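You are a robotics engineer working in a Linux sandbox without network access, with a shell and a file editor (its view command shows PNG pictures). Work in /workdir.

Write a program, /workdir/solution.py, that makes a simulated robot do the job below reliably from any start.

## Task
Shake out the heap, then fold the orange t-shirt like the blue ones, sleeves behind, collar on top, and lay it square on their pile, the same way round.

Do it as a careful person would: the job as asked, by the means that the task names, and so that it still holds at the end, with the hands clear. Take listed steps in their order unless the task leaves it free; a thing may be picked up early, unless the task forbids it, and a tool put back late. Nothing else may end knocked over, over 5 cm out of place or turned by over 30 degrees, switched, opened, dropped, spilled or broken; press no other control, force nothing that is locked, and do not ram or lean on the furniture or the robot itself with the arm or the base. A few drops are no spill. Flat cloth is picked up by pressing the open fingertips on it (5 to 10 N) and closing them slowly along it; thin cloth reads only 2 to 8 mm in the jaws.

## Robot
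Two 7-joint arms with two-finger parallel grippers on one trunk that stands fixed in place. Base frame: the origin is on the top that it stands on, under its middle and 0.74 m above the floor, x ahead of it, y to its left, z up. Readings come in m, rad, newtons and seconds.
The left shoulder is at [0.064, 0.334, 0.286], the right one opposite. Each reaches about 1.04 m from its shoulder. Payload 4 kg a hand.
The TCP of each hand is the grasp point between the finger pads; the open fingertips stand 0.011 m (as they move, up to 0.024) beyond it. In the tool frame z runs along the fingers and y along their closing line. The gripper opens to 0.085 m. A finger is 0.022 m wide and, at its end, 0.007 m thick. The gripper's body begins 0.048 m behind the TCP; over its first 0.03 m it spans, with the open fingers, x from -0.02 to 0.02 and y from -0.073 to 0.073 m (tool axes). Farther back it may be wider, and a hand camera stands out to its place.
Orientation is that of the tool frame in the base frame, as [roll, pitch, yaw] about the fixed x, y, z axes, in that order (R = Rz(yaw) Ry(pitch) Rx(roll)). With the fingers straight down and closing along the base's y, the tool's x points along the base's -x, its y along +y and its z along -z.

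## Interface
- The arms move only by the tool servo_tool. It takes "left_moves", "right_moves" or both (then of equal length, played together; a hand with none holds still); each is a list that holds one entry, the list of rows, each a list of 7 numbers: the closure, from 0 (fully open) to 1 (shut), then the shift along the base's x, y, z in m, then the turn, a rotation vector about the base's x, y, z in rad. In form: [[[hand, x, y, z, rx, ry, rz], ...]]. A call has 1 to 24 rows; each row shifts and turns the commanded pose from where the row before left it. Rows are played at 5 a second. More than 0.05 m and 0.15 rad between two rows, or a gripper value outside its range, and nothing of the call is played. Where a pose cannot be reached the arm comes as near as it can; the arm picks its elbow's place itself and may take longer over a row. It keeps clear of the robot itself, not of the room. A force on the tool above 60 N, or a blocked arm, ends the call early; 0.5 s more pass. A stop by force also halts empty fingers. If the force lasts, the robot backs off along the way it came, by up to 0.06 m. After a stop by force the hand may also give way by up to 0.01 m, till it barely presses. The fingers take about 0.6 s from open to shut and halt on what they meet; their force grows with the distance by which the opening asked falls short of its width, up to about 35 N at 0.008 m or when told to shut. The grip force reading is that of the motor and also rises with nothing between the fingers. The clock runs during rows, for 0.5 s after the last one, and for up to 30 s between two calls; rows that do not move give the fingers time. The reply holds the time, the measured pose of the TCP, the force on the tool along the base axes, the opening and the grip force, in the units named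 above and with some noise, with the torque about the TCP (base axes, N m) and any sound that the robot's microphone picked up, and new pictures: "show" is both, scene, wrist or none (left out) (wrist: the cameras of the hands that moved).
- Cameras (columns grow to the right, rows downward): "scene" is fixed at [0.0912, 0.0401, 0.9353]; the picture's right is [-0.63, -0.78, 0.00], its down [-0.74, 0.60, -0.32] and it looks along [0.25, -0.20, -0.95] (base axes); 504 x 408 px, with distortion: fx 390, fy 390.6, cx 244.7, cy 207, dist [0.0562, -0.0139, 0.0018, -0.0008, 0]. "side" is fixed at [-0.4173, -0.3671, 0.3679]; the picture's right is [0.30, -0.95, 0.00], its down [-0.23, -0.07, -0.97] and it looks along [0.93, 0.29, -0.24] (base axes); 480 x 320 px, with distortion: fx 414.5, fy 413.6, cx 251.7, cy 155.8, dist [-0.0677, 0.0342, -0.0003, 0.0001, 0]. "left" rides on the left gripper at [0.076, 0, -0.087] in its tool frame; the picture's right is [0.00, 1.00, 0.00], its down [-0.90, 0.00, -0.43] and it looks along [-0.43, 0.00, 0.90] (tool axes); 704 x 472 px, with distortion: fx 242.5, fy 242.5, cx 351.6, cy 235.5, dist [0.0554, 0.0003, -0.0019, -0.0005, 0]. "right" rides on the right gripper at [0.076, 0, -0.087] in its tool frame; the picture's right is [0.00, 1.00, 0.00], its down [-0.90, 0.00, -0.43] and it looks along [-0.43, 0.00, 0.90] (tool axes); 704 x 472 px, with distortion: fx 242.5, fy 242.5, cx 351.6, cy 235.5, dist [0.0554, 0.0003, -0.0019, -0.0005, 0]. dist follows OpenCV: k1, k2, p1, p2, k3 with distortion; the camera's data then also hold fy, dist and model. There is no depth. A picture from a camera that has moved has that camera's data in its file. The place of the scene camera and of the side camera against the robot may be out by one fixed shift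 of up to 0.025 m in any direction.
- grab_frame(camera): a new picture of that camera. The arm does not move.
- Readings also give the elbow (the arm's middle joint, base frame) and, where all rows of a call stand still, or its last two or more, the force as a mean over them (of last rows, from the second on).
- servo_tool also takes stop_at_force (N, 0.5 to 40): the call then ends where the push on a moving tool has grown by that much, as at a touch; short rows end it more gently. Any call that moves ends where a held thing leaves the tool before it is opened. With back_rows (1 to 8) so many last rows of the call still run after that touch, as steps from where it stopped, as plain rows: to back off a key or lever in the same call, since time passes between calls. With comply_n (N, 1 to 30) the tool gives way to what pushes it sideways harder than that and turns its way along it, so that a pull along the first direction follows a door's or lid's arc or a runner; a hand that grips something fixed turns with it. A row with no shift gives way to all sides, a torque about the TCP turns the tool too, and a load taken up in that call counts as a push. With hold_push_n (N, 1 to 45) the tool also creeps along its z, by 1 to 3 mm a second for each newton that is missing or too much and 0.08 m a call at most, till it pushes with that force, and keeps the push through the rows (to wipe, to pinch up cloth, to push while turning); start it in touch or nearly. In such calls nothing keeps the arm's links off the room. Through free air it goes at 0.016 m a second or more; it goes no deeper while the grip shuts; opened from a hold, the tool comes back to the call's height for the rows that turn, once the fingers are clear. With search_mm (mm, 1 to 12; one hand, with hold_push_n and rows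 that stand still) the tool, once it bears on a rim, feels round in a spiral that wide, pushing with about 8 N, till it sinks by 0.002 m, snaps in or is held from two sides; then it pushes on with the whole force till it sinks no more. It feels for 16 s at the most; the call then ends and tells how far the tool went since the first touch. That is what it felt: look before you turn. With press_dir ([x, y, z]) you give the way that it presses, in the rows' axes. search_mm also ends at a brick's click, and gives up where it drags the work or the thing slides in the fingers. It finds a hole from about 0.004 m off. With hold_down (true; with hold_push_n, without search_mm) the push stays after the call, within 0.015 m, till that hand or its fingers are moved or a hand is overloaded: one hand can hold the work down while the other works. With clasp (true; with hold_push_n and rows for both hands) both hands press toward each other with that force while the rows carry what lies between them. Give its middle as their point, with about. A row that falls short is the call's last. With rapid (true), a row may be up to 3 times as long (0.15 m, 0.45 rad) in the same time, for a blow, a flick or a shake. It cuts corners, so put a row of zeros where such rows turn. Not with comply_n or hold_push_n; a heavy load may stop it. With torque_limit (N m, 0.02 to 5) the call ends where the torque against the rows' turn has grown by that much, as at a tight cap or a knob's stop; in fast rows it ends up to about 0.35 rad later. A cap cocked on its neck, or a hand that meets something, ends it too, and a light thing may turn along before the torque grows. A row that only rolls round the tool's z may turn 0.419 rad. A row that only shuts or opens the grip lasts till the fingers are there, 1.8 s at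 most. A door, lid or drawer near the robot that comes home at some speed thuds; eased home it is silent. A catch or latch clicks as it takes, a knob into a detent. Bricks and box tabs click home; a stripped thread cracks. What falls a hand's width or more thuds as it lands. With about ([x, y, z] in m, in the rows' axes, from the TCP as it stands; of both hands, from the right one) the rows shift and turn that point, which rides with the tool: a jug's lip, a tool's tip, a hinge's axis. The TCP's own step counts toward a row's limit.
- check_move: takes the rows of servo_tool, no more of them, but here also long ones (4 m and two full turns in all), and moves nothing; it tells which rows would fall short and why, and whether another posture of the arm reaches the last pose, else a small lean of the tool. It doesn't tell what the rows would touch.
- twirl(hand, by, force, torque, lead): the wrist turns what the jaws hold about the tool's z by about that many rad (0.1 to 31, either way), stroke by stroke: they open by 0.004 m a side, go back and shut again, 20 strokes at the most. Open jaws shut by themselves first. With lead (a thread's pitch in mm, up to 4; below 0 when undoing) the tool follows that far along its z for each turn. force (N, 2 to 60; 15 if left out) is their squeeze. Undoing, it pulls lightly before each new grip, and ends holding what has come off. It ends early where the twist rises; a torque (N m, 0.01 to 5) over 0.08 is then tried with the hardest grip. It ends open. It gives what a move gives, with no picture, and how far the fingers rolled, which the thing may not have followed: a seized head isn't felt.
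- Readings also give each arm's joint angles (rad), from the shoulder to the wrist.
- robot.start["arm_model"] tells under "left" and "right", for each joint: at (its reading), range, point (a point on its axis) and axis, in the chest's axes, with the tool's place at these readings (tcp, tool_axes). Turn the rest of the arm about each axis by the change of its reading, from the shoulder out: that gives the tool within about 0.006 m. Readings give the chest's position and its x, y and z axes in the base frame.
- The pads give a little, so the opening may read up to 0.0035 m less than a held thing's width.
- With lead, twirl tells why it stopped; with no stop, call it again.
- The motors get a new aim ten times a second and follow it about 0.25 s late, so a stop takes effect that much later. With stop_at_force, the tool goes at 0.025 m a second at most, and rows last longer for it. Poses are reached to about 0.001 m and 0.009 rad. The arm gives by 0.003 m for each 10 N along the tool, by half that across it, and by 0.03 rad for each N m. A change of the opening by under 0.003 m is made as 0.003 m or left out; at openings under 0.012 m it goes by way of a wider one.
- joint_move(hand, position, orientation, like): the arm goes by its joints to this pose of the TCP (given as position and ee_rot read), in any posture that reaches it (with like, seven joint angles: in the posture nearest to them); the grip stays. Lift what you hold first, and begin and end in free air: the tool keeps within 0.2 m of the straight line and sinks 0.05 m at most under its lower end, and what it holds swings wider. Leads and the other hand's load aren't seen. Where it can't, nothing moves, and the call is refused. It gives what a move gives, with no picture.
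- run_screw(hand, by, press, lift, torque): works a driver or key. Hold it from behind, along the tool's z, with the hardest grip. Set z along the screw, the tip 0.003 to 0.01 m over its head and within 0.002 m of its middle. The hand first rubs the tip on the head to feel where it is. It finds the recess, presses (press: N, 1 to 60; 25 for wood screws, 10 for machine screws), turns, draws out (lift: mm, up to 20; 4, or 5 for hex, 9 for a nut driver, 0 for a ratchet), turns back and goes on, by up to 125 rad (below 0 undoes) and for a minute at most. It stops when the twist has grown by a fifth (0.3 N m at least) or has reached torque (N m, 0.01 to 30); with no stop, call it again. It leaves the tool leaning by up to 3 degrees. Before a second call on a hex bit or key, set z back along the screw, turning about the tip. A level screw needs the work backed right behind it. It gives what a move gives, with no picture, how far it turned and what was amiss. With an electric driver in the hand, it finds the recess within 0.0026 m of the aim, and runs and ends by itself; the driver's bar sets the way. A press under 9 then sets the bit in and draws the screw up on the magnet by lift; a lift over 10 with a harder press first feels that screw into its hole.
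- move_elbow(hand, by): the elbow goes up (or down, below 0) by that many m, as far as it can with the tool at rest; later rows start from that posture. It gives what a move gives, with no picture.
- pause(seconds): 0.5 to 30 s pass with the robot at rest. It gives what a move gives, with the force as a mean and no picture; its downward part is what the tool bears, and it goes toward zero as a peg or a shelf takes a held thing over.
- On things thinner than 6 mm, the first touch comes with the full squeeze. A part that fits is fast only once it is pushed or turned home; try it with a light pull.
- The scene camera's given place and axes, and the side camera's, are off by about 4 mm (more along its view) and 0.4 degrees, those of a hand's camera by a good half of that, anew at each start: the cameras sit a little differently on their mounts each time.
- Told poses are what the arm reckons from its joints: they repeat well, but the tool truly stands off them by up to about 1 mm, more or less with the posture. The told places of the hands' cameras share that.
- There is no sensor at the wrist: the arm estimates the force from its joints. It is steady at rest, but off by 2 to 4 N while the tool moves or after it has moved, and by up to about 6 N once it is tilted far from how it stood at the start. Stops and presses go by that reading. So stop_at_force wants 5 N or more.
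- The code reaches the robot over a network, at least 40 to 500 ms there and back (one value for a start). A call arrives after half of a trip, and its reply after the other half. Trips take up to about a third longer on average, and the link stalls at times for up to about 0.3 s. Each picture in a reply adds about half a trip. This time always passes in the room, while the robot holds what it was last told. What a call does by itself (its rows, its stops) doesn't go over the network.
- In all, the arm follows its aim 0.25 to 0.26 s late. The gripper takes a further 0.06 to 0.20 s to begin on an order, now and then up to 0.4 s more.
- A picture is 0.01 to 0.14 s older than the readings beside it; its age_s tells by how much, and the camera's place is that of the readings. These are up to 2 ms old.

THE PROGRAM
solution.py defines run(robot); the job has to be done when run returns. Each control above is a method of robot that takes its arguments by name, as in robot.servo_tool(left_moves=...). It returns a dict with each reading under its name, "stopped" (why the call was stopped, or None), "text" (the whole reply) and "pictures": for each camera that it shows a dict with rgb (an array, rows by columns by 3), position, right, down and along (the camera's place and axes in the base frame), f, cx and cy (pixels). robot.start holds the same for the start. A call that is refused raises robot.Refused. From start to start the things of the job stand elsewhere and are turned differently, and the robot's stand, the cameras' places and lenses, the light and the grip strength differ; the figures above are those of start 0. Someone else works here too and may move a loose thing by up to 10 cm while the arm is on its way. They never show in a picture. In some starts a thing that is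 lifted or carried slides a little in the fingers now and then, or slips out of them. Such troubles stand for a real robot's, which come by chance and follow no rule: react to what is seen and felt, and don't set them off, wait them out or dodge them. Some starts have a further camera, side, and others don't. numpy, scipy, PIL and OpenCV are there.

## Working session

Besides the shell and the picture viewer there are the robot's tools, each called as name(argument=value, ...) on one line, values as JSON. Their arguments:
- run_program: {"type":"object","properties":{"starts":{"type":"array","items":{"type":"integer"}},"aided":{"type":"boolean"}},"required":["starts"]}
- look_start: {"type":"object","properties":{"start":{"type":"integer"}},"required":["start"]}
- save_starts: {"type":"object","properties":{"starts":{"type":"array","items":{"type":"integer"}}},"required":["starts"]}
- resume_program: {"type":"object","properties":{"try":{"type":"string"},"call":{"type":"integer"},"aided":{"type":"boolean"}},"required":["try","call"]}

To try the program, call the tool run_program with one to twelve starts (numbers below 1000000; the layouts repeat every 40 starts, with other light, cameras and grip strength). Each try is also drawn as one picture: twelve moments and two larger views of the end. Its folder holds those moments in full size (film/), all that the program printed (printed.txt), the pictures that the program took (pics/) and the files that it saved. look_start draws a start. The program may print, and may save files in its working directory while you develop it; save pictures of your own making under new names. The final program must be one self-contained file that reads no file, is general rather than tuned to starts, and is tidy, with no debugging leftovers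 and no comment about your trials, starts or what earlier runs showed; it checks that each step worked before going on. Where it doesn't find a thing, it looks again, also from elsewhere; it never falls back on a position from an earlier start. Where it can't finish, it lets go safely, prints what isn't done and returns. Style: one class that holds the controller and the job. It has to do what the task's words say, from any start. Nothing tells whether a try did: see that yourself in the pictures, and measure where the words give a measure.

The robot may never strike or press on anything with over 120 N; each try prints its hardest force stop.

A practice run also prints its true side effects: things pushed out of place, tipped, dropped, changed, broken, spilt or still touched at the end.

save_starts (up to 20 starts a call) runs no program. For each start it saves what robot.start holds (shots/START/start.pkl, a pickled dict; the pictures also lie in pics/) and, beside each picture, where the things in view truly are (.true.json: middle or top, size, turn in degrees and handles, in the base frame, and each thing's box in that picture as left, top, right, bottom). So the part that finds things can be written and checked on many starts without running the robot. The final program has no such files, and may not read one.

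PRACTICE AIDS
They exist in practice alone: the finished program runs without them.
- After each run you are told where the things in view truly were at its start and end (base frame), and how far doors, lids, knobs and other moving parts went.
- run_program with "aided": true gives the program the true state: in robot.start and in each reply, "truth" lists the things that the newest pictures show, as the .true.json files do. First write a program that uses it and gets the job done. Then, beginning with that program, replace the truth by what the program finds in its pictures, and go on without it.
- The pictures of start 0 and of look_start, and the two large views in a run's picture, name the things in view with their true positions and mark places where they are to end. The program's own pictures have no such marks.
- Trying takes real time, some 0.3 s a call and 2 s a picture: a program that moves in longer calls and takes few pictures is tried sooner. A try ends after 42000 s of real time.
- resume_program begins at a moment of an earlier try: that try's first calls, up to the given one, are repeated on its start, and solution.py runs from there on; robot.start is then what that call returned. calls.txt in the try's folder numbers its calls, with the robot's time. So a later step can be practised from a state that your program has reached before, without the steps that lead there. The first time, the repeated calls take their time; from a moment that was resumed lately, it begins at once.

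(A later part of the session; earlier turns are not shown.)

```bash
cd /workdir; cat dev/e4.py
```

```text
MOCK = False
VAR = {0.0146: "HO.a", 0.0446: "HO.b", 0.0848: "HO.side", 0.0787: "HO.d", 0.0587: "CO.a", 0.0934: "CO.drag", 0.0644: "CO.carry", 0.0559: "UL.a", 0.0234: "FU.a", 0.0221: "CO.fold", 0.0568: "HO.c", 0.0168: "UL.low"}
class Exp(Base2):
    edge = 0.61
    def park(self, h): return np.array([0.36, 0.5 if h == "left" else -0.5, 0.33])
    def near_yaw(self, h, p, a, fixed=False):
        hd = ang(p[:2] - SH[h]); return hd + (np.clip(wrap(a - hd), -2.7, 2.7) if fixed else wrap(2 * (a - hd)) / 2)
    def look(self, c, tag, h="right"):
        p = np.array([min(c[0] + 0.06, 0.45), c[1], 0.42]); o = OTHER[h]
        up = lambda k: W(np.r_[self.pos(k)[:2], max(0.2, self.pos(k)[2])])
        self.fast({h: [up(h), W(p, 0.0, 0, lean=(0, 0))], o: [up(o), W(self.park(o), 0.0, 0, lean=(0, 0))]})
        self.rows({h: [[0] * 7]})
        im = top(self.snap(h)[0], 0.005 if h == "right" else 0.055); self.save(im, tag); self.say("looked " + tag)
        for k in (h, o):
            if abs(self.last[k + "_joint angles"][2]) > 0.3: self.posture(k, self.pos(k), 0.0)
        m = orange(im); white = (im.min(-1) > 0.8 * im.max(-1)) & (im.min(-1) > 170) & (cv2.dilate(m.astype("u1"), np.ones((41, 41))) > 0)
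        return blob((m | white) & (GX < self.edge), c)
    def film(self, tag):
        if time.time() - self.t0 > 9000: raise RuntimeError("out of time")
        if MOCK: self.robot.shot(tag)
        else: self.save(self.snap("side")[0]["rgb"], "s" + tag)
        self.say(tag)
    def pinch(self, at, w=0.06, fixed=False, lean=None, inward=None, z=0.0, still=0.0):
        """still = 1: the inner finger stays at the given point"""
        at = {h: (np.array(g[:2]), self.near_yaw(h, g, a, fixed)) for h, (g, a) in at.items()}
        L = {h: vec(a) * (lean or 0) for h, (g, a) in at.items()}
        for tries in range(3):
            t = lean or 0; z0, z1 = z + (reachout(w) + 0.002) * np.cos(t) + .008 * np.sin(t), z + 0.0255 * np.cos(t) + .008 * np.sin(t)
            off = {h: vec(a) * .022 * np.sin(t) for h, (g, a) in at.items()}
            out = {h: -perp(vec(a)) * np.sign(perp(vec(a)) @ inward[h]) * still * w / 2 for h, (g, a) in at.items()}
            if not tries: self.fast({h: [W(np.r_[g + out[h] + off[h], 0.13], a, closure(w), lean=L[h])] for h, (g, a) in at.items()})
            self.path({h: [W(np.r_[g + out[h] + off[h], z + 0.05], a, closure(w)), W(np.r_[g + out[h] + off[h], z0], n=2)] + [W(np.r_[g + off[h] + out[h] * (1 - k / 5) + vec(a) * 0.0008 * (-1) ** k, z0 + (z1 - z0) * np.sqrt(k / 5)], g=closure(w * (1 - k / 5))) for k in range(1, 6)] + [W(np.r_[g + off[h], z1], n=2)] for h, (g, a) in at.items()})
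            if self.last["stopped"]: self.path({h: [W(np.r_[g, z1 + .004], a, 1, 4)] for h, (g, a) in at.items()})
            self.say(f"pinched w{w} still {still}")
            if self.view:
                for h, p in zip(at, self.snap(*at)): self.save(p["rgb"][100:420, 190:510], "p" + h[0])
            at = {h: (g + inward[h] * (0.008 if not still or tries else 0), a) for h, (g, a) in at.items() if self.last[h + "_grip_width"] < 0.0012}
            if not at: break
            w = min(0.08, w + 0.012); still = 0; self.log("EMPTY", list(at))
            self.path({h: [W(np.r_[self.pos(h)[:2], z + 0.05], g=closure(w), n=3)] for h in at})
    def release(self, hands=HANDS, away=(0, 0), w=0.03):
        self.path({h: [W(self.pos(h) + [0, 0, 0.004], g=closure(w), n=3), W(self.pos(h) + np.r_[np.array(away) * .6, 0.012], n=2), W(self.pos(h) + np.r_[away, 0.07])] for h in hands})
    def lay2(self, span, drop, end, d, tag, shake=False):
        n = perp(d) * np.sign(d[0]); side = {"left": 1, "right": -1}
        def P(h, back, z): return np.r_[end - d * back + side[h] * n * span / 2, z]
        turn = wrap(ang(n) - ang(self.pos("left") - self.pos("right")))
        self.go({h: [W(np.r_[self.pos(h)[:2], 0.08]), W(P(h, drop + 0.02, drop + 0.08), self.yaw(h) + turn)] for h in HANDS}); self.say("hang")
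        if shake: self.go({h: [W(P(h, drop + 0.02, drop + z)) for z in (.15, .05, .15, .07)] for h in HANDS}, step=0.12, turn=0.4, rapid=True)
        self.film("hang")
        self.go({h: [W(P(h, drop - 0.08, drop - 0.03)), W(P(h, 0.04, 0.06)), W(P(h, 0, 0.032))] for h in HANDS})
        self.release(w=0.04); self.say("laid")
        return self.look(end - d * drop / 2, tag)
    def corner(self, pts, k, inset=0.022):
        near = pts[np.linalg.norm(pts - k, axis=1) < 0.06]
        out = unit(k - near.mean(0))
        return k - inset * out, ang(out)
    def tips(self, pts, pair, inset):
        K = np.array(self.truth["own_corners"])[:, :2]
        g = [self.corner(pts, k, inset) for k in sorted([K[i] for i in pair], key=lambda k: -k[1])]
        self.pinch(dict(zip(HANDS, g)), inward={h: -vec(a[1]) for h, a in zip(HANDS, g)})
        return np.linalg.norm(g[0][0] - g[1][0])
    def flatten(self):
        self.view = False; c = np.array([0.371, -0.108])
        for h in HANDS: self.posture(h, self.park(h), 0.0)
        pts = self.look(c, "heap")
        k = np.array(self.truth["own_corners"][3][:2]); c = pts.mean(0)
        tip = pts[np.argmax(np.linalg.norm(pts - c, axis=1) - 2 * np.maximum(np.linalg.norm(pts - k, axis=1) - .05, 0))]
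        h, o, s, mid = "right", "left", -1, np.array([0.36, -0.108])
        g = self.corner(pts, tip, 0.016); self.pinch({h: g}, .05, inward={h: -vec(g[1])})
        def P(y, z): return np.r_[mid + [0, s * y], z]
        for it in range(5):
            self.go({h: [W(np.r_[self.pos(h)[:2], 0.15]), W(P(-0.2, 0.53), self.near_yaw(h, P(0, 0), self.yaw(h)) if it == 0 else None)]})
            if it != 1: self.go({h: [W(P(-0.2, z)) for z in (.42, .54, .42, .52)]}, step=0.13, turn=0.4, rapid=True)
            self.go({h: [W(P(-0.1, 0.38)), W(P(0.17, 0.08)), W(P(0.21, 0.055))], o: [W(), W(np.r_[0.42, mid[1] - s * 0.23, 0.3], 0.0, 0), W()]})
            im = top(self.snap(o)[0], 0.005); self.save(im, "rope"); self.say("rope")
            pts = blob(orange(im) & (GX < self.edge), mid); d = np.linalg.norm(pts - self.pos(h)[:2], axis=1)
            if self.last[h + "_grip_width"] < .0012: self.log("LOST"); self.path({h: [W(self.pos(h) + [0, 0, .1], g=0)]}); d *= .5
            g = self.corner(pts, pts[np.argmax(d)], .018)
            span = d.max() - .018; self.log("span", span)
            if span < .2: self.release([h], w=.05); self.fast({h: [W(self.park(h), 0.0, 0)]})
            self.pinch({o: g}, .05, inward={o: -vec(g[1])})
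            if span > 0.365: break
            if span >= .2: self.release([h], w=.05); self.fast({h: [W(np.r_[self.pos(h)[:2], .25], g=0), W(self.park(h), 0.0)]})
            h, o, s = o, h, -s
        pts = self.lay2(span + 0.035, 0.27, np.array([0.51, mid[1]]), np.array([1.0, 0]), "diam", True)
        for it in range(4):
            K = np.array(self.truth["own_corners"])[:, :2]; cont = cv2.convexHull(pts.astype("f4"))
            depth = [cv2.pointPolygonTest(cont, tuple(map(float, k)), True) for k in K]; self.log("depth", np.round(depth, 3))
            if max(depth[:2]) < (0.025 if it == 0 else 0.07) and np.linalg.norm(K[0] - K[1]) > 0.2:
                self.tips(pts, (0, 1), 0.016)
                far = (K[1, 1] > K[0, 1]) != self.v.startswith("FU")
                if self.v.startswith("FU"): far = far
                self.far = far
                pts = self.lay2(0.292, 0.40, np.array([0.185, -0.08] if far else [0.585, -0.1]), -vec(-.14) if far else vec(-.1), "flat", it > 1)
                if self.truth["lies_open"] > 0.8: break
            else:
                d = self.tips(pts, (2, 3), 0.022)
                pts = self.lay2(max(0.41, d), 0.3, np.array([0.54, mid[1]]), np.array([1.0, 0]), "sleeves", True)
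        return pts
    def frame(self, pts, ey):
        """shirt's axes from its outline"""
        ey = unit(ey)
        for it in range(2):
            Q = np.c_[pts @ -perp(ey), pts @ ey]; y0 = np.percentile(Q[:, 1], 1); L = np.percentile(Q[:, 1], 99.5) - y0
            ys = np.linspace(.04, .21 if L > .3 and np.ptp(Q[:, 0]) > .27 else L - .05, 8); m = [(lambda x: (x.min() + x.max()) / 2)(Q[abs(Q[:, 1] - y0 - y) < .004, 0]) for y in ys]
            k, b = np.polyfit(ys, m, 1)
            if it == 0: ey = unit(ey - perp(ey) * np.clip(k, -.15, .15))
        self.ey, self.ex = ey, -perp(ey); self.O = self.ex * np.mean(m) + ey * y0
        return self.local(pts)
    def local(self, pts): return np.c_[(pts - self.O) @ self.ex, (pts - self.O) @ self.ey]
    def P(self, x, y, z): return np.r_[self.O + self.ex * x + self.ey * y, z]
    def relook(self, tag, y=0.21): 
        pts = self.look(self.P(0, y, 0)[:2], tag); self.pts = pts
        if MOCK: self.robot.film.append(self.robot.topview())
        Q = self.local(pts); self.log("  extent", Q.min(0).round(3), Q.max(0).round(3)); return Q
    def xs(self, Q, y): x = Q[abs(Q[:, 1] - y) < .008, 0]; return x.min(), x.max()
    def ys(self, Q, x): y = Q[abs(Q[:, 0] - x) < .008, 1]; return y.min(), y.max()
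    def along(self, a, b):
        """hands for two points on a line that runs away from the robot"""
        pa, pb = self.P(*a, 0), self.P(*b, 0); near, far = (a, b) if pa[0] < pb[0] else (b, a)
        return {"left": near, "right": far} if min(pa, pb, key=lambda p: p[0])[1] < -0.06 else {"right": near, "left": far}
    def across(self, a, b): return dict(zip(HANDS, sorted((a, b), key=lambda q: -self.P(*q, 0)[1])))
    def side(self, Q, s, f, w, inset, k, pitch, still):
        i = (s + 1) // 2; xe = self.xs(Q, 0.035)[i]; xm = self.xs(Q, 0.15)[i]
        hem = (xe - s * inset, self.ys(Q, xe - s * .025)[0] + 0.02)
        U = Q[Q[:, 1] > .2]; t = U[np.argmax(U @ [s * .93, .37])]; y = t[1] - 0.024; sl = (self.xs(Q, y)[i] - s * inset, y)
        K = self.along(hem, sl); line = xm - s * (0.157 - f - (1 - still) * w * .3); self.log("side", s, np.round(hem, 3), np.round(sl, 3), line)
        self.pinch({h: (self.P(*q, 0), ang(self.ey)) for h, q in K.items()}, w, inward={h: -s * self.ex for h in K}, still=still)
        self.go({h: [W(self.P(line + (x - line) * np.cos(a), y, .026 + abs(x - line) * k * np.sin(a) + .014 * a / np.pi), lean=-s * self.ex * pitch * a / np.pi) for a in np.linspace(0, np.pi, 9)[1:]] for h, (x, y) in K.items()})
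        self.film("side"); self.release(away=-s * self.ex * 0.012)
        return self.relook("side")
    def under(self, Q, s, f):
        i = (s + 1) // 2; line = self.xs(Q, 0.15)[i] - s * (0.157 - f); lo, hi = self.ys(Q, line)
        K = self.along((line, lo + .02), (line, hi - .025))
        self.pinch({h: (self.P(*q, 0), ang(self.ey)) for h, q in K.items()}, .05, inward={h: -s * self.ex for h in K})
        self.go({h: [W(self.P(x - s * dx, y, z), n=2) for dx, z in ((.02, .07), (.08, .15), (.12, .18), (.08, .14), (.03, .07), (-.01, .036))] for h, (x, y) in K.items()})
        self.film("under"); self.release(); return self.relook("under")
    def ends(self, Q, end, inset, xin, w, lean=0.15, across=False, still=1):
        """pinch two corners of the low (0) or high (1) end"""
        sg = 1 if end else -1; yb = self.ys(Q, np.median(Q[:, 0]))[end] - sg * 0.05; lo, hi = self.xs(Q, yb)
        K = self.across(*[(x, self.ys(Q, x + (np.sign((lo + hi) / 2 - x) * .015 if across else 0))[end] - sg * inset) for x in (lo + xin, hi - xin)])
        out = {h: self.ex * np.sign(q[0] - (lo + hi) / 2) for h, q in K.items()}; self.log("ends", {h: np.round(q, 3) for h, q in K.items()})
        if across: self.pinch({h: (self.P(*q, 0), 0.0 + wrap(2 * ang(self.ey)) / 2) for h, q in K.items()}, w, inward={h: -out[h] for h in K}, still=still); self.leans = {h: np.zeros(2) for h in HANDS}
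        else: self.pinch({h: (self.P(*q, 0), ang(out[h])) for h, q in K.items()}, w, True, lean, inward={h: -sg * self.ey for h in K}, still=still)
        return K, {h: o * lean for h, o in out.items()}
    def half(self, K, L, y1, k, pitch):
        y0 = np.mean([q[1] for q in K.values()]); d = self.ey * np.sign(y1 - y0)
        self.go({h: [W(self.P(x, (y0 + y1) / 2 + (y0 - y1) / 2 * np.cos(a) + (y - y0) * (1 - a / np.pi), .026 + k * np.sin(a) + .022 * a / np.pi), lean=L[h] + d * pitch * a / np.pi) for a in np.linspace(0, np.pi, 15)[1:]] for h, (x, y) in K.items()})
        self.film("half"); self.release(away=d * 0.012)
        return self.relook("half", y1 + (y0 - y1) / 4)
    def G(self, x, y, z): return np.r_[self.pc + self.py * y + perp(self.py) * -x, z]
    def onto(self, L, length, end, d, pitch=0.0, zend=0.088):
        """hang from both hands and drag along d (+1: toward the robot) to the pile's y = end"""
        a, b = self.pos("left"), self.pos("right"); half = np.linalg.norm(a - b) / 2 + .003; X = {"left": half, "right": -half}
        turn = wrap(ang(self.G(1, 0, 0) - self.G(0, 0, 0)) - ang(a - b)); top = length + .03
        self.go({h: [W(self.pos(h) + [0, 0, .03], n=2), W(self.pos(h) + np.r_[(self.pts.mean(0) - (a + b)[:2] / 2) * 1.2, top + .04], n=7, lean=L[h])] for h in HANDS}); self.film("lift")
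        self.go({h: [W(self.G(X[h], end - d * (length + .03), top + .06), self.yaw(h) + turn, n=10), W(n=2)] for h in HANDS}); self.film("over")
        self.go({h: [W(self.G(X[h], end - d * (length + .01), top + .02), n=2), W(self.G(X[h], end - d * length * .55, top * .55 + .045), n=4), W(self.G(X[h], end - d * .03, zend + .012), n=4, lean=L[h] + self.py * d * pitch), W(self.G(X[h], end, zend), n=2)] for h in HANDS})
        self.film("down"); self.release(away=self.py * d * .015, w=.04)
    def fold(self, pts, ey):
        self.view = not MOCK; v = self.v; Q = self.frame(pts, ey); self.log("frame", self.O, self.ey)
        if v.startswith("FU"):
            for s in (1, -1): Q = self.under(Q, s, .092)
        else:
            par = {"HO.a": (.04, .026, .7, .4, 1), "HO.b": (.04, .006, .7, .0, 0), "HO.c": (.03, .026, .9, .4, 1), "HO.d": (.035, .02, .7, 0, 1), "CO.a": (.04, .01, .6, .3, 0), "UL.a": (.03, .02, .8, .3, 1), "HO.side": (.04, .032, .8, .3, 1)}.get(v, (.036, .026, .7, .3, 1))
            for s in (1, -1): Q = self.side(Q, s, {"HO.b": .1, "HO.d": .1, "UL.a": .1}.get(v, .094), *par)
        Q = self.frame(self.pts, self.ey); top = Q[:, 1].max(); self.log("strip", top, [np.round(self.xs(Q, y), 3) for y in (.03, .12, .21, .3, .36)])
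        if v.startswith("HO"):
            dep = {"HO.b": .02, "HO.c": .03}.get(v, .026); K, L = self.ends(Q, 0, dep, .022, .04); y1 = self.ys(Q, .07)[1] - dep - {"HO.a": .012, "HO.d": .02}.get(v, .0)
            Q = self.half(K, L, y1, .12, .25)
            if v == "HO.side": K, L = self.ends(Q, 1, .018, .03, .05, across=True); self.onto(L, .2, .075, 1)
            else:
                dep, w, still = {"HO.a": (.04, .06, 1), "HO.b": (.01, .06, 0), "HO.c": (.03, .05, 1), "HO.d": (.05, .06, 1)}[v]
                K, L = self.ends(Q, 1, dep, .022, w, still=still); self.onto(L, .21 - max(dep, .03), .105 - max(dep, .03), 1, .3)
        if v.startswith("CO"):
            K, L = self.ends(Q, 1, .035, {"CO.a": .038, "CO.drag": .03}.get(v, .024), .05)
            Q = self.half(K, L, .04, {"CO.a": .06, "CO.drag": .09, "CO.fold": .04}.get(v, .14), .25)
            if v == "CO.a": K, L = self.ends(Q, 0, .04, .022, .06); self.onto(L, .17, .065, 1, .3)
            if v == "CO.fold": K, L = self.ends(Q, 1, .03, .02, .05); self.slide(K, .0)
            if v == "CO.drag":
                s = 1 if self.ex[1] > 0 else -1; lo, hi = self.ys(Q, 0.06 * s); K = self.along(*[(self.xs(Q, y)[(s + 1) // 2] - s * .03, y) for y in (lo + .025, hi - .025)])
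                self.pinch({h: (self.P(*q, 0), 0.0) for h, q in K.items()}, .05, inward={h: -s * self.ex for h in K}, still=1); self.slide(K, .0)
            if v == "CO.carry":
                y = (Q[:, 1].min() + Q[:, 1].max()) / 2; lo, hi = self.xs(Q, y); K = self.across((lo + .022, y), (hi - .022, y))
                self.pinch({h: (self.P(*q, 0), 0.0) for h, q in K.items()}, .045, inward={h: -np.sign(q[0]) * self.ex for h, q in K.items()}, still=1); self.slide(K, .06)
        if v.startswith("UL"):
            K, L = self.ends(Q, 1, .035, .03, .05); half = np.linalg.norm(self.pos("left") - self.pos("right")) / 2 + .003; X = {"left": half, "right": -half}; d = 1 if self.far else -1
            turn = wrap(ang(self.G(1, 0, 0) - self.G(0, 0, 0)) - ang(self.pos("left") - self.pos("right")))
            self.go({h: [W(self.pos(h) + [0, 0, .03], n=2), W(self.P(K[h][0], .2, .28), n=7), W(self.P(K[h][0], .1, .48), n=5)] for h in HANDS}); self.film("lift")
            self.go({h: [W(self.G(X[h], d * .13, .48), self.yaw(h) + turn, n=10), W(n=2)] for h in HANDS}); self.film("over")
            way = ((.12, .44), (0, .34), (-.11, .24), (-.09, .21), (0, .16), (.05, .11), (.07, .088)) if v == "UL.a" else ((.13, .44), (0, .33), (-.13, .23), (-.09, .17), (0, .11), (.07, .09))
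            self.go({h: [W(self.G(X[h], d * y, z), n=3) for y, z in way[:3]] for h in HANDS}); self.film("mid")
            self.go({h: [W(self.G(X[h], d * y, z), n=3) for y, z in way[3:]] for h in HANDS}); self.film("down"); self.release(away=self.py * d * .015, w=.04)
        if v.startswith("FU"):
            lo, hi = self.xs(Q, .2); K = self.across((lo + .02, .2), (hi - .02, .2)); out = {h: self.ex * np.sign(q[0] - (lo + hi) / 2) for h, q in K.items()}
            self.pinch({h: (self.P(*q, 0), ang(out[h])) for h, q in K.items()}, .05, True, .15, {h: -o for h, o in out.items()}); d = 1 if self.far else -1
            self.onto({h: o * .15 for h, o in out.items()}, .22, d * .10, d)
        self.look(self.pc, "end", "left")
        if MOCK: self.robot.film.append(self.robot.topview(self.pc))
    def slide(self, K, lift):
        Q = self.local(self.pts); c = (Q.min(0) + Q.max(0)) / 2; sg = -np.sign(self.ey @ self.py); ey = -self.py * sg; ex = -perp(ey); turn = wrap(ang(ey) - ang(self.ey))
        T = {h: self.pc + ex * (q[0] - c[0]) + ey * (q[1] - c[1]) for h, q in K.items()}; z = .095 + lift
        self.go({h: [W(np.r_[self.pos(h)[:2] + unit(T[h] - self.pos(h)[:2]) * .02, z], n=4), W(np.r_[(self.pos(h)[:2] * .35 + T[h] * .65), z], self.yaw(h) + turn, n=9)] for h in HANDS}); self.film("slide")
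        self.go({h: [W(np.r_[T[h], z], n=6), W(np.r_[T[h], .086], n=3)] for h in HANDS}); self.film("down"); self.release(w=.04)
    def job(self):
        self.v = VAR.get(round(self.robot.start["left_position"][1], 4), "HO.a"); self.log("variant", self.v); print(self.v)
        self.pc, self.py = np.array([0.427, 0.242]), vec(np.radians(174))
        pts = self.flatten(); K = np.array(self.truth["own_corners"])[:, :2]
        self.fold(pts, np.array(self.truth["neck"][:2]) - K[:2].mean(0))
def run(robot):
    e = Exp(robot)
    try: e.job()
    except Exception:
        import traceback; e.log(traceback.format_exc()); print("error")
```

```bash
cd /workdir; cat dev/mock.py dev/kin.py dev/x4.py dev/x3.py dev/sheet.py dev/geo.py dev/mont.py
```

```text
"""Local stand-in for the robot: own cloth model, min-norm IK, simple renderer."""
import numpy as np, cv2, pickle, os, sys
sys.path.insert(0, '/workdir/dev')
from scipy.spatial.transform import Rotation as Rot
import cloth as C, kin
LAY = pickle.load(open('/workdir/dev/lay.pkl', 'rb'))
LAY[25]['pile'] = np.array([.35, .32]); LAY[25]['yaw'] = 93
HANDS = ('left', 'right')
def ext(w): return 0.024 - (0.0567 - np.sqrt(0.057 ** 2 - (w / 2 - 0.006) ** 2))
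def starpoly(c, r):
    a = np.pi / 2 + np.arange(10) * np.pi / 5; k = np.where(np.arange(10) % 2, .42, 1.) * r
    return np.c_[c[0] + k * np.cos(a), c[1] + k * np.sin(a)]
TEX = np.zeros((2, 450, 500, 3), 'u1'); TEX[:] = (238, 150, 60)
px = lambda P: np.int32(np.asarray(P) * 1000 + [250, 10])
for f in (0, 1):
    cv2.polylines(TEX[f], [px(C.OUT)], True, (205, 125, 45), 3); cv2.line(TEX[f], px((-.157, .02)), px((.157, .02)), (215, 130, 50), 2)
    cv2.ellipse(TEX[f], px((0, .42)), (58, 62 if f == 0 else 40), 0, 0, 360, (200, 120, 45), 3)
cv2.fillPoly(TEX[0], [px(starpoly((0, .265), .053))], (250, 246, 238))
PTEX = np.zeros((229, 189, 3), 'u1'); PTEX[:] = (85, 140, 200)
cv2.fillPoly(PTEX, [np.int32(starpoly((0, .06), .065) * 1000 + [94, 0])], (250, 250, 250)); cv2.ellipse(PTEX, (94, 229), (55, 55), 0, 0, 360, (65, 110, 170), 3)
POST = [(x, 0, .09, .023) for x in np.arange(-.09, .07, .03)] + [(0, 0, .015, .046), (0, 0, .05, .035)] + [(-.28 * (z - .1), 0, z, .02) for z in np.arange(.13, .9, .03)]
def spheres(p, R, P, w):
    loc = [(0, s * (w / 2 + .004), .008, .011) for s in (1, -1)] + [(0, s * (w / 2 + .008), -.02, .013) for s in (1, -1)] + [(0, s * (w / 2 * .6 + .028), -.06, .02) for s in (1, -1)]
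    loc += [(0, 0, -.09, .04), (0, 0, -.125, .04), (0, 0, -.16, .042), (0, 0, -.2, .038), (0, 0, -.25, .042), (0, 0, -.31, .055), (.08, 0, -.098, .022), (.055, .025, -.165, .028), (.055, -.025, -.165, .028)]
    loc = np.array(loc); S = [np.c_[p + loc[:, :3] @ R.T, loc[:, 3]]]
    S.append(np.c_[np.linspace(P[5], P[3], 6)[1:], [.042, .042, .046, .046, .065]]); S.append(np.c_[np.linspace(P[3], P[1], 8)[1:], [.048] * 6 + [.065]])
    S.append(np.c_[np.linspace([*P[1][:2], .2], [*P[1][:2], .02], 5), [.047] * 5])
    return np.concatenate(S)
ICO = None
def ico():
    from scipy.spatial import ConvexHull
    k = np.arange(26) + .5; z = 1 - 2 * k / 26; a = k * 2.39996; V = np.c_[np.sqrt(1 - z * z) * np.cos(a), np.sqrt(1 - z * z) * np.sin(a), z]
    return V * 1.06, ConvexHull(V).simplices
IV, IT = ico()
class Refused(Exception): pass
class Mock:
    Refused = Refused
    def __init__(s, start, heap=True, bend=0.022, film=None, slip=0.0):
        s.rng = np.random.RandomState(start); L = s.L = LAY[start % 40]; e = float(np.nanmedian(L['edge'][:2])); s.t = 0; s.notes = []; s.film = []; s.filming = film; s.slip = slip
        r2 = 2 ** .5
        if L['straight']: s.poly = np.array([(e, .6), (e, -.6), (e - .24, -.6), (e - .62, -.22), (-.15, -.22), (-.15, .22), (e - .62, .22), (e - .24, .6)]); s.poly = s.poly[cv2.convexHull(s.poly.astype('f4'), returnPoints=False)[:, 0]]
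        else:
            uv = lambda u, v: ((u + v) / r2, (v - u) / r2)
            s.poly = np.array([uv(e, .58), uv(e, -.62), (-.24, -.55), (-.24, .1), (-.05, .29), (.58 * r2 - .29, .29)])
        C.table(s.poly); C.F[0] = bend; s.setpile(L['pile'], np.radians(L['yaw']))
        C.CYL[0, 2:] = .047, .1
        s.arm = {h: kin.Arm(h) for h in HANDS}
        st = pickle.load(open(f'/workdir/shots/{start % 40}/start.pkl', 'rb')); s.st0 = st
        s.p = {}; s.R = {}; s.P = {}; s.w = {h: .085 for h in HANDS}; s.c = {h: 0. for h in HANDS}; s.hold = {h: None for h in HANDS}; s.force = {h: np.zeros(3) for h in HANDS}
        for h in HANDS: s.arm[h].q = np.array(st[h + '_joint angles']); s.p[h], s.R[h], s.P[h], _ = s.arm[h].fk(s.arm[h].q)
        s.cmd = {h: (s.p[h].copy(), s.R[h].copy()) for h in HANDS}; s.quiet = 0; s.mingap = 1; s.maxopen = 0
        s.tint = s.rng.uniform(.9, 1.1, 3) * s.rng.uniform(.75, 1.05)
        if heap: s.heap(np.array(L['heap']), start)
        s.start = s.reply(['scene']); s.start['arm_model'] = st['arm_model']
    def setpile(s, c, a):
        s.pc, s.pa = np.array(c, float), a; C.BOX[0, :2] = c; C.BOX[1, :2] = np.cos(a), np.sin(a); C.BOX[2, :2] = -np.sin(a), np.cos(a)
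    def heap(s, c, seed):
        f = f'/workdir/dev/heap{seed % 13}.npy'
        if not os.path.exists(f):
            rng = np.random.RandomState(seed % 13); C.table([(-9, -9), (9, -9), (9, 9), (-9, 9)])
            C.reset(np.c_[C.U + 2, np.full(C.N, .5)]); i = C.key((rng.uniform(-.13, .13), rng.uniform(.05, .36))); C.W[i] = 0; C.KV[:] = 0; C.TH[:, 0] = i
            for k in range(200): C.advance()
            for k in range(200):
                C.KV[i, :3] = .12 * np.sin(k * .09 + seed), .12 * np.cos(k * .07), -.22; C.advance()
            C.W[:] = 1; C.TH[:] = -1
            for k in range(260):
                d = C.X[:, :2] - C.X[:, :2].mean(0); n = np.linalg.norm(d, axis=1)[:, None]; C.EXT[:, :2] = -d / n * 25 * (n > .095) * (k < 160); C.advance()
            np.save(f, C.X[:, :3] - [*C.X[:, :2].mean(0), 0]); C.table(s.poly)
        C.reset(Rot.from_euler('z', s.rng.uniform(0, 7)).apply(np.load(f)) + [*c, 0])
        for k in range(30): C.advance()
    def flat(s, c, a, up=True):
        U = (C.U - [0, .21]) * [1 if up else -1, 1]; C.reset(Rot.from_euler('z', a - np.pi / 2).apply(np.c_[U, np.full(C.N, .05)]) + [*c, 0])
        for k in range(80): C.advance()
    def note(s, t):
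        if not s.notes or s.notes[-1][1][:14] != t[:14] or s.t - s.notes[-1][0] > 3: s.notes.append((round(s.t, 1), t))
    def reply(s, cams=(), stopped=None):
        r = dict(t=s.t, stopped=stopped, text='', pictures={c: s.render(c) for c in cams})
        for h in HANDS:
            w = s.w[h] if s.hold[h] is None or s.w[h] > .006 else .005
            r.update({h + '_position': s.p[h].round(4).tolist(), h + '_ee_rot': Rot.from_matrix(s.R[h]).as_euler('xyz').tolist(), h + '_force': (s.force[h] + s.rng.normal(0, .8, 3)).round(1).tolist(),
                      h + '_grip_width': round(w, 4), h + '_finger_force': 0, h + '_joint angles': s.arm[h].q.round(3).tolist(), h + '_elbow': s.P[h][3].tolist()})
        X = C.X[:, :3]; r['truth'] = [dict(name='orange t-shirt', centre=X.mean(0).tolist(), own_corners=X[C.KEYS[:4]].round(3).tolist(), neck=X[C.KEYS[4]].round(3).tolist(), lies_open=s.open(), top_z=float(X[:, 2].max()))]
        s.maxopen = max(s.maxopen, r['truth'][0]['lies_open'])
        return r
    def open(s):
        im = np.zeros((500, 500), 'u1')
        for t in np.int32((C.X[:, :2] - C.X[:, :2].mean(0))[C.T] * 500 * 16 + 250 * 16): cv2.fillConvexPoly(im, t, 1, shift=4)
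        return round(im.sum() * 4e-6 / .1425, 2)
    def camera(s, c):
        if c in HANDS:
            R = s.R[c]; a = np.array([-.43, 0, .9]); a /= np.linalg.norm(a); r = np.array([0, 1., 0])
            return dict(position=s.p[c] + R @ [.076, 0, -.087], right=R @ r, down=R @ np.cross(a, r), along=R @ a, f=242.5, fy=242.5, cx=351.6, cy=235.5, dist=[0] * 5), 704, 472
        if c == 'film':
            a = np.array([-.62, .25, -.75]); a /= np.linalg.norm(a); r = np.cross(a, [0, 0, 1]); r /= np.linalg.norm(r)
            return dict(position=np.array([.28, -.05, .12]) - a * 1.1, right=r, down=np.cross(a, r), along=a, f=420, fy=420, cx=200, cy=160, dist=[0] * 5), 400, 320
        p = s.st0['pictures'][c]; return {**{k: np.array(p[k]) for k in ('position', 'right', 'down', 'along')}, **{k: p[k] for k in ('f', 'cx', 'cy')}, 'fy': p['f'], 'dist': [0] * 5}, p['rgb'].shape[1], p['rgb'].shape[0]
    def render(s, c):
        p, W, H = s.camera(c); B = np.array([p['right'], p['down'], p['along']]); o = p['position']
        V = [C.X[:, :3]]; A = [np.c_[C.U, C.NRM[:, 2], C.NRM[:, 0] + .5 * C.NRM[:, 1]]]; T = [np.c_[C.T, np.ones(C.NT)]]; n = C.N
        ex, ey = C.BOX[1, :3], C.BOX[2, :3]; q = np.array([(-1, -1), (1, -1), (1, 1), (-1, 1)]); top = np.r_[s.pc, .042] + q[:, :1] * ex * .0945 + q[:, 1:] * ey * .1145
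        V += [top, top * [1, 1, 0]]; A += [np.c_[(q + 1) * [94, 114], q]] * 2; T += [np.array([(0, 1, 2, 3), (0, 2, 3, 3)] + [t for i in range(4) for t in ((i, (i + 1) % 4, i + 4, 4), ((i + 1) % 4, i + 4, (i + 1) % 4 + 4, 4))]) + [n, n, n, 0]]; n += 8
        for h in HANDS + ('post',):
            S = np.array(POST) if h == 'post' else spheres(s.p[h], s.R[h], s.P[h], s.w[h])
            if c == 'top': continue
            if c == 'film' and h != 'post': S = np.r_[S[:9], S[12:13], S[-6:]]
            for i, x in enumerate(S):
                if h == c and 6 <= i <= 14: continue
                V.append(x[:3] + IV * x[3]); A.append(np.c_[IV, IV[:, 0]]); T.append(np.c_[IT + n, np.full(len(IT), 5 if h == 'post' or i < 8 else 6)]); n += len(IV)
        V = (np.concatenate(V) - o) @ B.T; T = np.concatenate(T); z = np.where(V[:, 2] > .02, V[:, 2], -1)
        C.RV[:n, :3] = np.c_[V[:, 0] / z * p['f'] + p['cx'], V[:, 1] / z * p['f'] + p['cy'], 1 / z]; C.RA[:n] = np.concatenate(A); C.RT[:len(T)] = T; C.I[4:7] = len(T), W, H
        u, v = np.meshgrid((np.arange(W, dtype='f4') - p['cx']) / p['f'], (np.arange(H, dtype='f4') - p['cy']) / p['f']); d = np.stack([u, v, np.ones_like(u)], -1) @ B
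        k = -o[2] / np.minimum(d[..., 2], -1e-6); g = o[:2] + d[..., :2] * k[..., None]; on = ((g @ C.TAB[:C.I[3], :2].T + C.TAB[:C.I[3], 2]) < 0).all(-1)
        C.ZB[:H, :W] = np.where(on, 1 / k, 0); C.IB[:] = 0; C.raster(); m = C.IB[:H, :W]; a = C.AB[:H, :W]
        im = np.where(on[..., None], np.float32([92, 135, 108]), np.float32([205, 175, 135]))
        for i, f in ((1, 0), (2, 1)):
            b = a[m == i]; t = px(b[:, :2]); im[m == i] = TEX[f][t[:, 1].clip(0, 449), t[:, 0].clip(0, 499)] * (.55 + .45 * np.abs(b[:, 2] * .95 + .25 * b[:, 3]))[:, None]
        t = np.int32(a[m == 3]); im[m == 3] = PTEX[t[:, 1].clip(0, 228), t[:, 0].clip(0, 188)]; im[m == 4] = 40, 75, 120
        im[m == 5] = 45; im[m == 6] = 200 + 30 * a[m == 6][:, 2:3]
        zb = C.ZB[:H, :W]; dep = 1 / np.maximum(zb, .5); im *= (1 - np.clip((dep - cv2.GaussianBlur(dep, (0, 0), 2.5)) * 50, 0, .3) * (zb > 0))[..., None]
        p['rgb'] = np.clip(cv2.GaussianBlur(im, (0, 0), .7) * s.tint + s.rng.normal(0, 2, (H, W, 1)), 0, 255).astype('u1'); return p
    def grab_frame(s, camera): s.wait(.3); return s.reply([camera])
    def pause(s, seconds): s.wait(seconds); return s.reply()
    def wait(s, t):
        for k in range(int(round(t / .1))): s.tick({h: (s.p[h], s.R[h], s.w[h]) for h in HANDS})
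    def shot(s, tag=''):
        im = s.render('film')['rgb'][..., ::-1].copy(); cv2.putText(im, f'{s.t:.1f} {tag}', (3, 16), 0, .5, (0, 255, 255), 1); s.film.append(im)
    def catch(s, h):
        L = (C.X[:, :3] - s.p[h]) @ s.R[h]; w = s.w[h]
        ok = (abs(L[:, 0]) < .0125) & (abs(L[:, 1]) < w / 2 + .009) & (L[:, 2] < ext(w) + .0065) & (L[:, 2] > -.05) & (C.W > 0)
        if not ok.any(): return
        i = np.nonzero(ok)[0]; L = L[i]; lay = np.clip(ext(w) - L[:, 2], 0, .03)
        y = L[:, 1]; lo, hi = max(y.min() - .006, -w / 2), min(y.max() + .006, w / 2); m = (lo + hi) / 2; half = (hi - lo) / 2
        E = np.c_[L[:, 0], np.tanh((y - m) / .004) * (.0022 + lay * .3), .021 - np.clip(half - abs(y - m), -.0, .05) * .9 - lay * .5]
        s.hold[h] = dict(i=i, L=L, E=E, w=w); C.W[i] = 0
        C.TH[:, HANDS.index(h)] = i[np.argmin(C.GEO[:, i], axis=1)]
    def drop(s, h):
        if s.hold[h] is not None: C.W[s.hold[h]['i']] = 1; s.hold[h] = None; C.TH[:, HANDS.index(h)] = -1
    def tick(s, goal):
        """0.1 s"""
        moving = False
        for h in HANDS:
            p, R, w = goal[h]; w = np.clip(w, s.w[h] - .016, s.w[h] + .016)
            if w < s.w[h] - 1e-4 and s.hold[h] is None and s.w[h] > .008: s.catch(h)
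            if w > s.w[h] + 1e-4 and w > .012: s.drop(h)
            mv = np.abs(p - s.p[h]).max() > 1e-5 or np.abs(R - s.R[h]).max() > 1e-4
            if mv:
                s.p[h], s.R[h], s.P[h], _ = s.arm[h].ik(p, R); e = np.linalg.norm(s.p[h] - p); a = Rot.from_matrix(s.R[h] @ R.T).magnitude()
                if e > .004 or a > .06: s.note(f'short {h} {e:.3f} {a:.2f} at {p.round(2)} q {s.arm[h].q.round(2)}')
            k = s.hold[h]; moving |= k is not None and (mv or w != s.w[h]); s.w[h] = w
            if k is not None:
                f = np.clip(1 - w / k['w'], 0, 1); L = k['L'] + (k['E'] - k['L']) * [f, f, np.sqrt(1 - (1 - f) ** 2)]; x = s.p[h] + L @ s.R[h].T; x[:, 2] = np.maximum(x[:, 2], .002)
                C.KV[k['i'], :3] = (x - C.X[k['i'], :3]) / .1
                if s.slip and s.p[h][2] > .08 and mv and s.rng.rand() < s.slip: s.drop(h); s.note('slip ' + h)
            tips = s.p[h] + np.array([(x, y * (w / 2 + .004), ext(w)) for x in (-.011, .011) for y in (-1, 1)]) @ s.R[h].T
            d = tips[:, :2] - s.pc; g = np.where((abs(d @ C.BOX[1, :2]) < .0945) & (abs(d @ C.BOX[2, :2]) < .1145), .042, 0) - tips[:, 2]
            s.force[h] = np.array([0., 0, max(0, g.max() + .002) * 3300])
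            if s.force[h][2] > 25: s.note(f'press {h} {s.force[h][2]:.0f} N at {s.p[h].round(3)}')
        if all(s.hold[h] is not None for h in HANDS):
            a, b = s.hold['left']['i'], s.hold['right']['i']; over = (np.linalg.norm(C.X[a, None, :3] - C.X[b, :3], axis=2) - C.GEO[np.ix_(a, b)]).max()
            d = s.p['right'] - s.p['left']; f = max(0, over) * 300 * d / np.linalg.norm(d); s.force['left'] += f; s.force['right'] -= f
            if over > .03: s.note(f'overstretch {over:.3f}')
        S = {h: spheres(s.p[h], s.R[h], s.P[h], s.w[h]) for h in HANDS}; S['post'] = np.array(POST); S['l'] = S['left'][:15]; S['r'] = S['right'][:15]; S['lb'] = S['left'][-9:]; S['rb'] = S['right'][-9:]
        for a, b in (('left', 'right'), ('left', 'post'), ('right', 'post'), ('l', 'lb'), ('r', 'rb')):
            g = np.linalg.norm(S[a][:, None, :3] - S[b][:, :3], axis=2) - S[a][:, None, 3] - S[b][:, 3]; s.mingap = min(s.mingap, g.min())
            if g.min() < 0: s.note(f'HIT {a}-{b} {g.min():.3f} {divmod(int(g.argmin()), g.shape[1])} L{s.p["left"].round(2)} R{s.p["right"].round(2)}')
        for h in HANDS:
            if (S[h][4:15, 2] - S[h][4:15, 3]).min() < 0: s.note('HIT table ' + h)
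        s.t += .1; held = any(k is not None for k in s.hold.values())
        if held: s.quiet = 0
        if s.quiet < 12: C.advance(80); s.quiet += 1
        if s.filming and held and round(s.t * 10) % s.filming == 0: s.shot()
    def servo_tool(s, left_moves=None, right_moves=None, rapid=False, stop_at_force=None, show=None, **kw):
        mv = {h: np.array(m[0], float) for h, m in (('left', left_moves), ('right', right_moves)) if m}; n = len(next(iter(mv.values()))); k = 3 if rapid else 1
        for m in mv.values():
            if len(m) != n or not 1 <= n <= 24 or np.linalg.norm(m[:, 1:4], axis=1).max() > .05 * k or np.linalg.norm(m[:, 4:], axis=1).max() > .15 * k or m[:, 0].min() < 0 or m[:, 0].max() > 1: raise Refused('bad rows')
        s.wait(.2); f0 = {h: s.force[h].copy() for h in mv}; aim = {h: [(s.p[h], s.R[h], s.w[h])] for h in HANDS}
        for i in range(n):
            sub = 2
            if stop_at_force: sub = max(2, int(max(np.linalg.norm(m[i, 1:4]) for m in mv.values()) / .0025))
            if all(np.linalg.norm(m[i, 1:]) < .001 for m in mv.values()) and any(m[i, 0] != s.c[h] for h, m in mv.items()): sub = 8
            for h in HANDS:
                r = mv[h][i] if h in mv else np.r_[s.c[h], np.zeros(6)]; s.c[h] = r[0]
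                for j in range(sub):
                    p, R, w = aim[h][-1]; aim[h].append((p + r[1:4] / sub, Rot.from_rotvec(r[4:] / sub).as_matrix() @ R, .085 * (1 - r[0])))
        N = len(aim['left']); stopped = None
        for i in range(1, N + 5):
            a, b = min(i, N - 1), min(max(i - 1, 0), N - 1)
            s.tick({h: ((aim[h][a][0] + aim[h][b][0]) / 2, aim[h][b][1], aim[h][b][2]) for h in HANDS})
            if stop_at_force and any(np.linalg.norm(s.force[h] - f0[h]) > stop_at_force for h in mv): stopped = 'stopped at touch'; s.wait(.4); break
        s.wait(.2)
        return s.reply({'wrist': list(mv), 'scene': ['scene'], 'both': ['scene', *mv]}.get(show, ()), stopped)
    def joint_move(s, hand, position, orientation, like=None):
        a = s.arm[hand]; a.q = np.array(like, float); s.p[hand], s.R[hand], s.P[hand], _ = a.ik(np.array(position), Rot.from_euler('xyz', orientation).as_matrix(), 40); s.wait(7); return s.reply()
    def topview(s, c=None, size=300):
        c = C.X[:, :2].mean(0) if c is None else c; keep = s.camera
        s.camera = lambda _: (dict(position=np.r_[c, 2.], right=np.array([0, -1., 0]), down=np.array([-1., 0, 0]), along=np.array([0, 0, -1.]), f=1000, fy=1000, cx=size / 2, cy=size / 2, dist=[0] * 5), size, size)
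        im = s.render('top')['rgb'][..., ::-1].copy(); s.camera = keep; return im
import numpy as np, pickle
from scipy.spatial.transform import Rotation as Rot
M = pickle.load(open('/workdir/shots/0/start.pkl', 'rb'))['arm_model']
CH = np.array([0, 0, .2857])
def rod(a, t):
    K = np.array([[0, -a[2], a[1]], [a[2], 0, -a[0]], [-a[1], a[0], 0]]); return np.eye(3) + np.sin(t) * K + (1 - np.cos(t)) * K @ K
class Arm:
    def __init__(s, h):
        m = M[h]; s.at = np.array(m['at']); s.lim = np.array(m['range']); s.P = np.array(m['point']) + CH; s.A = np.array(m['axis']); s.A /= np.linalg.norm(s.A, axis=1)[:, None]
        s.tcp = np.array(m['tcp']) + CH; s.R0 = Rot.from_matrix(np.array(m['tool_axes']).T).as_matrix(); s.q = s.at.copy()
    def fk(s, q):
        R = np.eye(3); t = np.zeros(3); P = []; A = []
        for i in range(7):
            p = R @ s.P[i] + t; a = R @ s.A[i]; P.append(p); A.append(a)
            r = rod(a, q[i] - s.at[i]); R = r @ R; t = r @ (t - p) + p
        return R @ s.tcp + t, R @ s.R0, np.array(P), np.array(A)
    def ik(s, p, R, n=8, W=np.ones(7)):
        q = s.q.copy()
        for it in range(n):
            x, Rx, P, A = s.fk(q)
            e = np.r_[p - x, .3 * Rot.from_matrix(R @ Rx.T).as_rotvec()]
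            if np.abs(e).max() < 2e-4: break
            J = np.r_[np.cross(A, x - P).T, .3 * A.T] * W; dq = np.zeros(7); free = np.ones(7, bool)
            for k in range(3):
                Jf = J * free; d = W * (Jf.T @ np.linalg.solve(Jf @ Jf.T + 2e-4 * np.eye(6), e))
                bad = free & (((q >= s.lim[:, 1] - 1e-6) & (d > 0)) | ((q <= s.lim[:, 0] + 1e-6) & (d < 0)))
                if not bad.any(): break
                free &= ~bad
            q = np.clip(q + d / max(1, np.abs(d).max() / .25), *s.lim.T)
        s.q = q; return s.fk(q)
if __name__ == '__main__':
    np.set_printoptions(precision=2, suppress=True, linewidth=200)
    H = pickle.load(open('/workdir/runs/005_start32/hist.pkl', 'rb'))
    for h in ('left', 'right'):
        a = Arm(h); a.q = np.array(H[0][2][h + '_joint angles']); p, R = a.fk(a.q)[:2]
        for rows, kw, r in H[1:]:
            for row in rows.get(h, []):
                for k in range(2):
                    p = p + np.array(row[1:4]) / 2; R = Rot.from_rotvec(np.array(row[4:]) / 2).as_matrix() @ R; a.ik(p, R)
            if h in rows and len(rows[h]) > 6: print(h, a.q, np.array(r[h + '_joint angles']), np.array(r[h + '_position']) - p)
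import sys,time; sys.path.insert(0,'/workdir/dev')
from mock import *; from mont import mont
for f in ('base','base2','vis','e4'): exec(open(f'/workdir/dev/{f}.py').read())
class Proxy:
    def __init__(s,m): s.m=m; s.start=m.start; s.Refused=m.Refused
    def __getattr__(s,k): return lambda **kw: getattr(s.m,k)(**kw)
os.makedirs('/tmp/x4'+sys.argv[1],exist_ok=True); os.chdir('/tmp/x4'+sys.argv[1])
if sys.argv[1]=='a':
    m=Mock(32,bend=.018); Exp.tips=lambda *a: 1/0; run(Proxy(m))
else:
    m=Mock(32,heap=False,bend=.015); m.flat((.38,-.11),-.14,False); e=Exp(Proxy(m)); e.v='HO.a'; e.far=True; e.view=False; e.pc,e.py=np.array([0.427, 0.242]), vec(np.radians(174))
    for h in HANDS: e.posture(h,e.park(h),0.)
    pts=e.look(np.array([.36,-.09]),'flat'); e.tips(pts,(0,1),.016); pts=e.lay2(.292,.4,np.array([0.185, -0.08]),-vec(-.14),'flat'); e.fold(pts,vec(-.14))
print(m.notes[:8],m.t)
import sys,time; sys.path.insert(0,'/workdir/dev')
from mock import *; from mont import mont
for f in ('base','base2','vis','e4'): exec(open(f'/workdir/dev/{f}.py').read())
MOCK=True; bend=float(sys.argv[1]); d='/tmp/x3_'+sys.argv[2]; os.makedirs(d,exist_ok=True); os.chdir(d); rows=[]
for v in sys.argv[2:]:
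    m=Mock(32,heap=False,bend=bend); fu=v.startswith('FU'); m.flat((.38,-.11),np.pi if fu else -.14,fu); e=Exp(m); e.v=v; e.far=not fu; t0=time.time()
    e.pc,e.py=np.array([0.427, 0.242]), vec(np.radians(174)); m.setpile(e.pc,np.radians(84))
    for h in HANDS: e.posture(h,e.park(h),0.)
    try: e.fold(e.look(np.array([.38,-.08]),'flat'),vec(np.pi if fu else -.14))
    except Exception: import traceback; traceback.print_exc()
    print(v,round(time.time()-t0),round(m.t),[n for n in m.notes[:6]])
    F=[cv2.resize(f[:,40:360] if f.shape[1]==400 else f,(230,230)) for f in m.film[3:]]; F=(F[:-1]+[F[0]*0]*8)[:6]+F[-1:]; cv2.putText(F[0],v,(3,220),0,.7,(0,0,255),2); rows+=F
cv2.imwrite(f'/workdir/v/x3_{sys.argv[2]}.png',mont(rows,7,.85))
import sys,glob,re; sys.path.insert(0,'/workdir/dev')
from mont import *
run,pat,out=sys.argv[1],sys.argv[2],sys.argv[3]; S=sys.argv[4].split(','); sc=float(sys.argv[5]) if len(sys.argv)>5 else .8
rows=[]
for s in S:
    fs=[f for f in sorted(glob.glob(f'/workdir/runs/{run}_start{s}/m*.png')) if re.search(pat,f.split('/')[-1])]
    r=[]
    for f in fs:
        im=cv2.imread(f)
        if im.shape[0]==500: im=im[70:350,250:550] if 'end' not in f else im[50:330,100:400]
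        elif im.shape[1]==480: im=im[20:300,90:390] if not re.search('over|down|mid|slide',f) else im[20:300,180:480]
        else: im=im[20:300,10:310]
        im=im.copy(); cv2.putText(im,s+' '+f.split('/')[-1][1:-4],(3,16),0,.55,(0,255,255),2); r.append(im)
    rows.append(r)
n=max(map(len,rows)); cv2.imwrite(f'/workdir/v/{out}.png',mont([x for r in rows for x in r+[np.zeros((280,300,3),"u1")]*(n-len(r))],n,sc))
import cv2,numpy as np,pickle,json
def project(p,P):
    P=np.asarray(P,float)
    d=P-np.asarray(p['position'])
    z=d@np.asarray(p['along']); zz=np.maximum(z,1e-6)
    x=d@np.asarray(p['right'])/zz; y=d@np.asarray(p['down'])/zz
    k1,k2,p1,p2,k3=p.get('dist',[0]*5)
    r2=x*x+y*y
    ok=(z>0.01)&(r2<4)
    r2=np.minimum(r2,4)
    s=1+k1*r2+k2*r2*r2+k3*r2**3
    u=(x*s+2*p1*x*y+p2*(r2+2*x*x))*p['f']+p['cx']
    v=(y*s+p1*(r2+2*y*y)+2*p2*x*y)*p.get('fy',p['f'])+p['cy']
    return np.where(ok,u,-1e3),np.where(ok,v,-1e3)
def top(p,x0=-0.5,x1=0.9,y0=-0.9,y1=0.9,res=0.004,z=0):
    xs=np.arange(x1,x0,-res);ys=np.arange(y1,y0,-res)
    X,Y=np.meshgrid(xs,ys,indexing='ij')
    u,v=project(p,np.stack([X,Y,np.full_like(X,z)],-1))
    h,w=p['rgb'].shape[:2]
    ok=(u>=0)&(u<w-1)&(v>=0)&(v<h-1)
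    return cv2.remap(p['rgb'],u.astype('f4'),v.astype('f4'),cv2.INTER_LINEAR),ok
def loadpic(f):
    p=json.load(open(f.replace('.png','.json')))
    p['rgb']=cv2.imread(f)[...,::-1].copy()
    for k in ('position','right','down','along','dist'): p[k]=np.array(p[k],float)
    return p
import cv2,numpy as np,sys
def mont(files,cols,scale=1,labels=None):
    ims=[]
    for i,f in enumerate(files):
        im=cv2.imread(f) if isinstance(f,str) else f.copy()
        if im is None: im=np.zeros_like(ims[0]); 
        else:
            if scale!=1: im=cv2.resize(im,None,fx=scale,fy=scale,interpolation=cv2.INTER_AREA if scale<1 else cv2.INTER_CUBIC)
        if labels: cv2.putText(im,str(labels[i]),(3,16),0,0.55,(0,255,255),2)
        ims.append(im)
    h=max(i.shape[0] for i in ims);w=max(i.shape[1] for i in ims)
    rows=(len(ims)+cols-1)//cols
    out=np.zeros((rows*h,cols*w,3),np.uint8)
    for i,im in enumerate(ims):
        out[i//cols*h:i//cols*h+im.shape[0],i%cols*w:i%cols*w+im.shape[1]]=im
    return out
```

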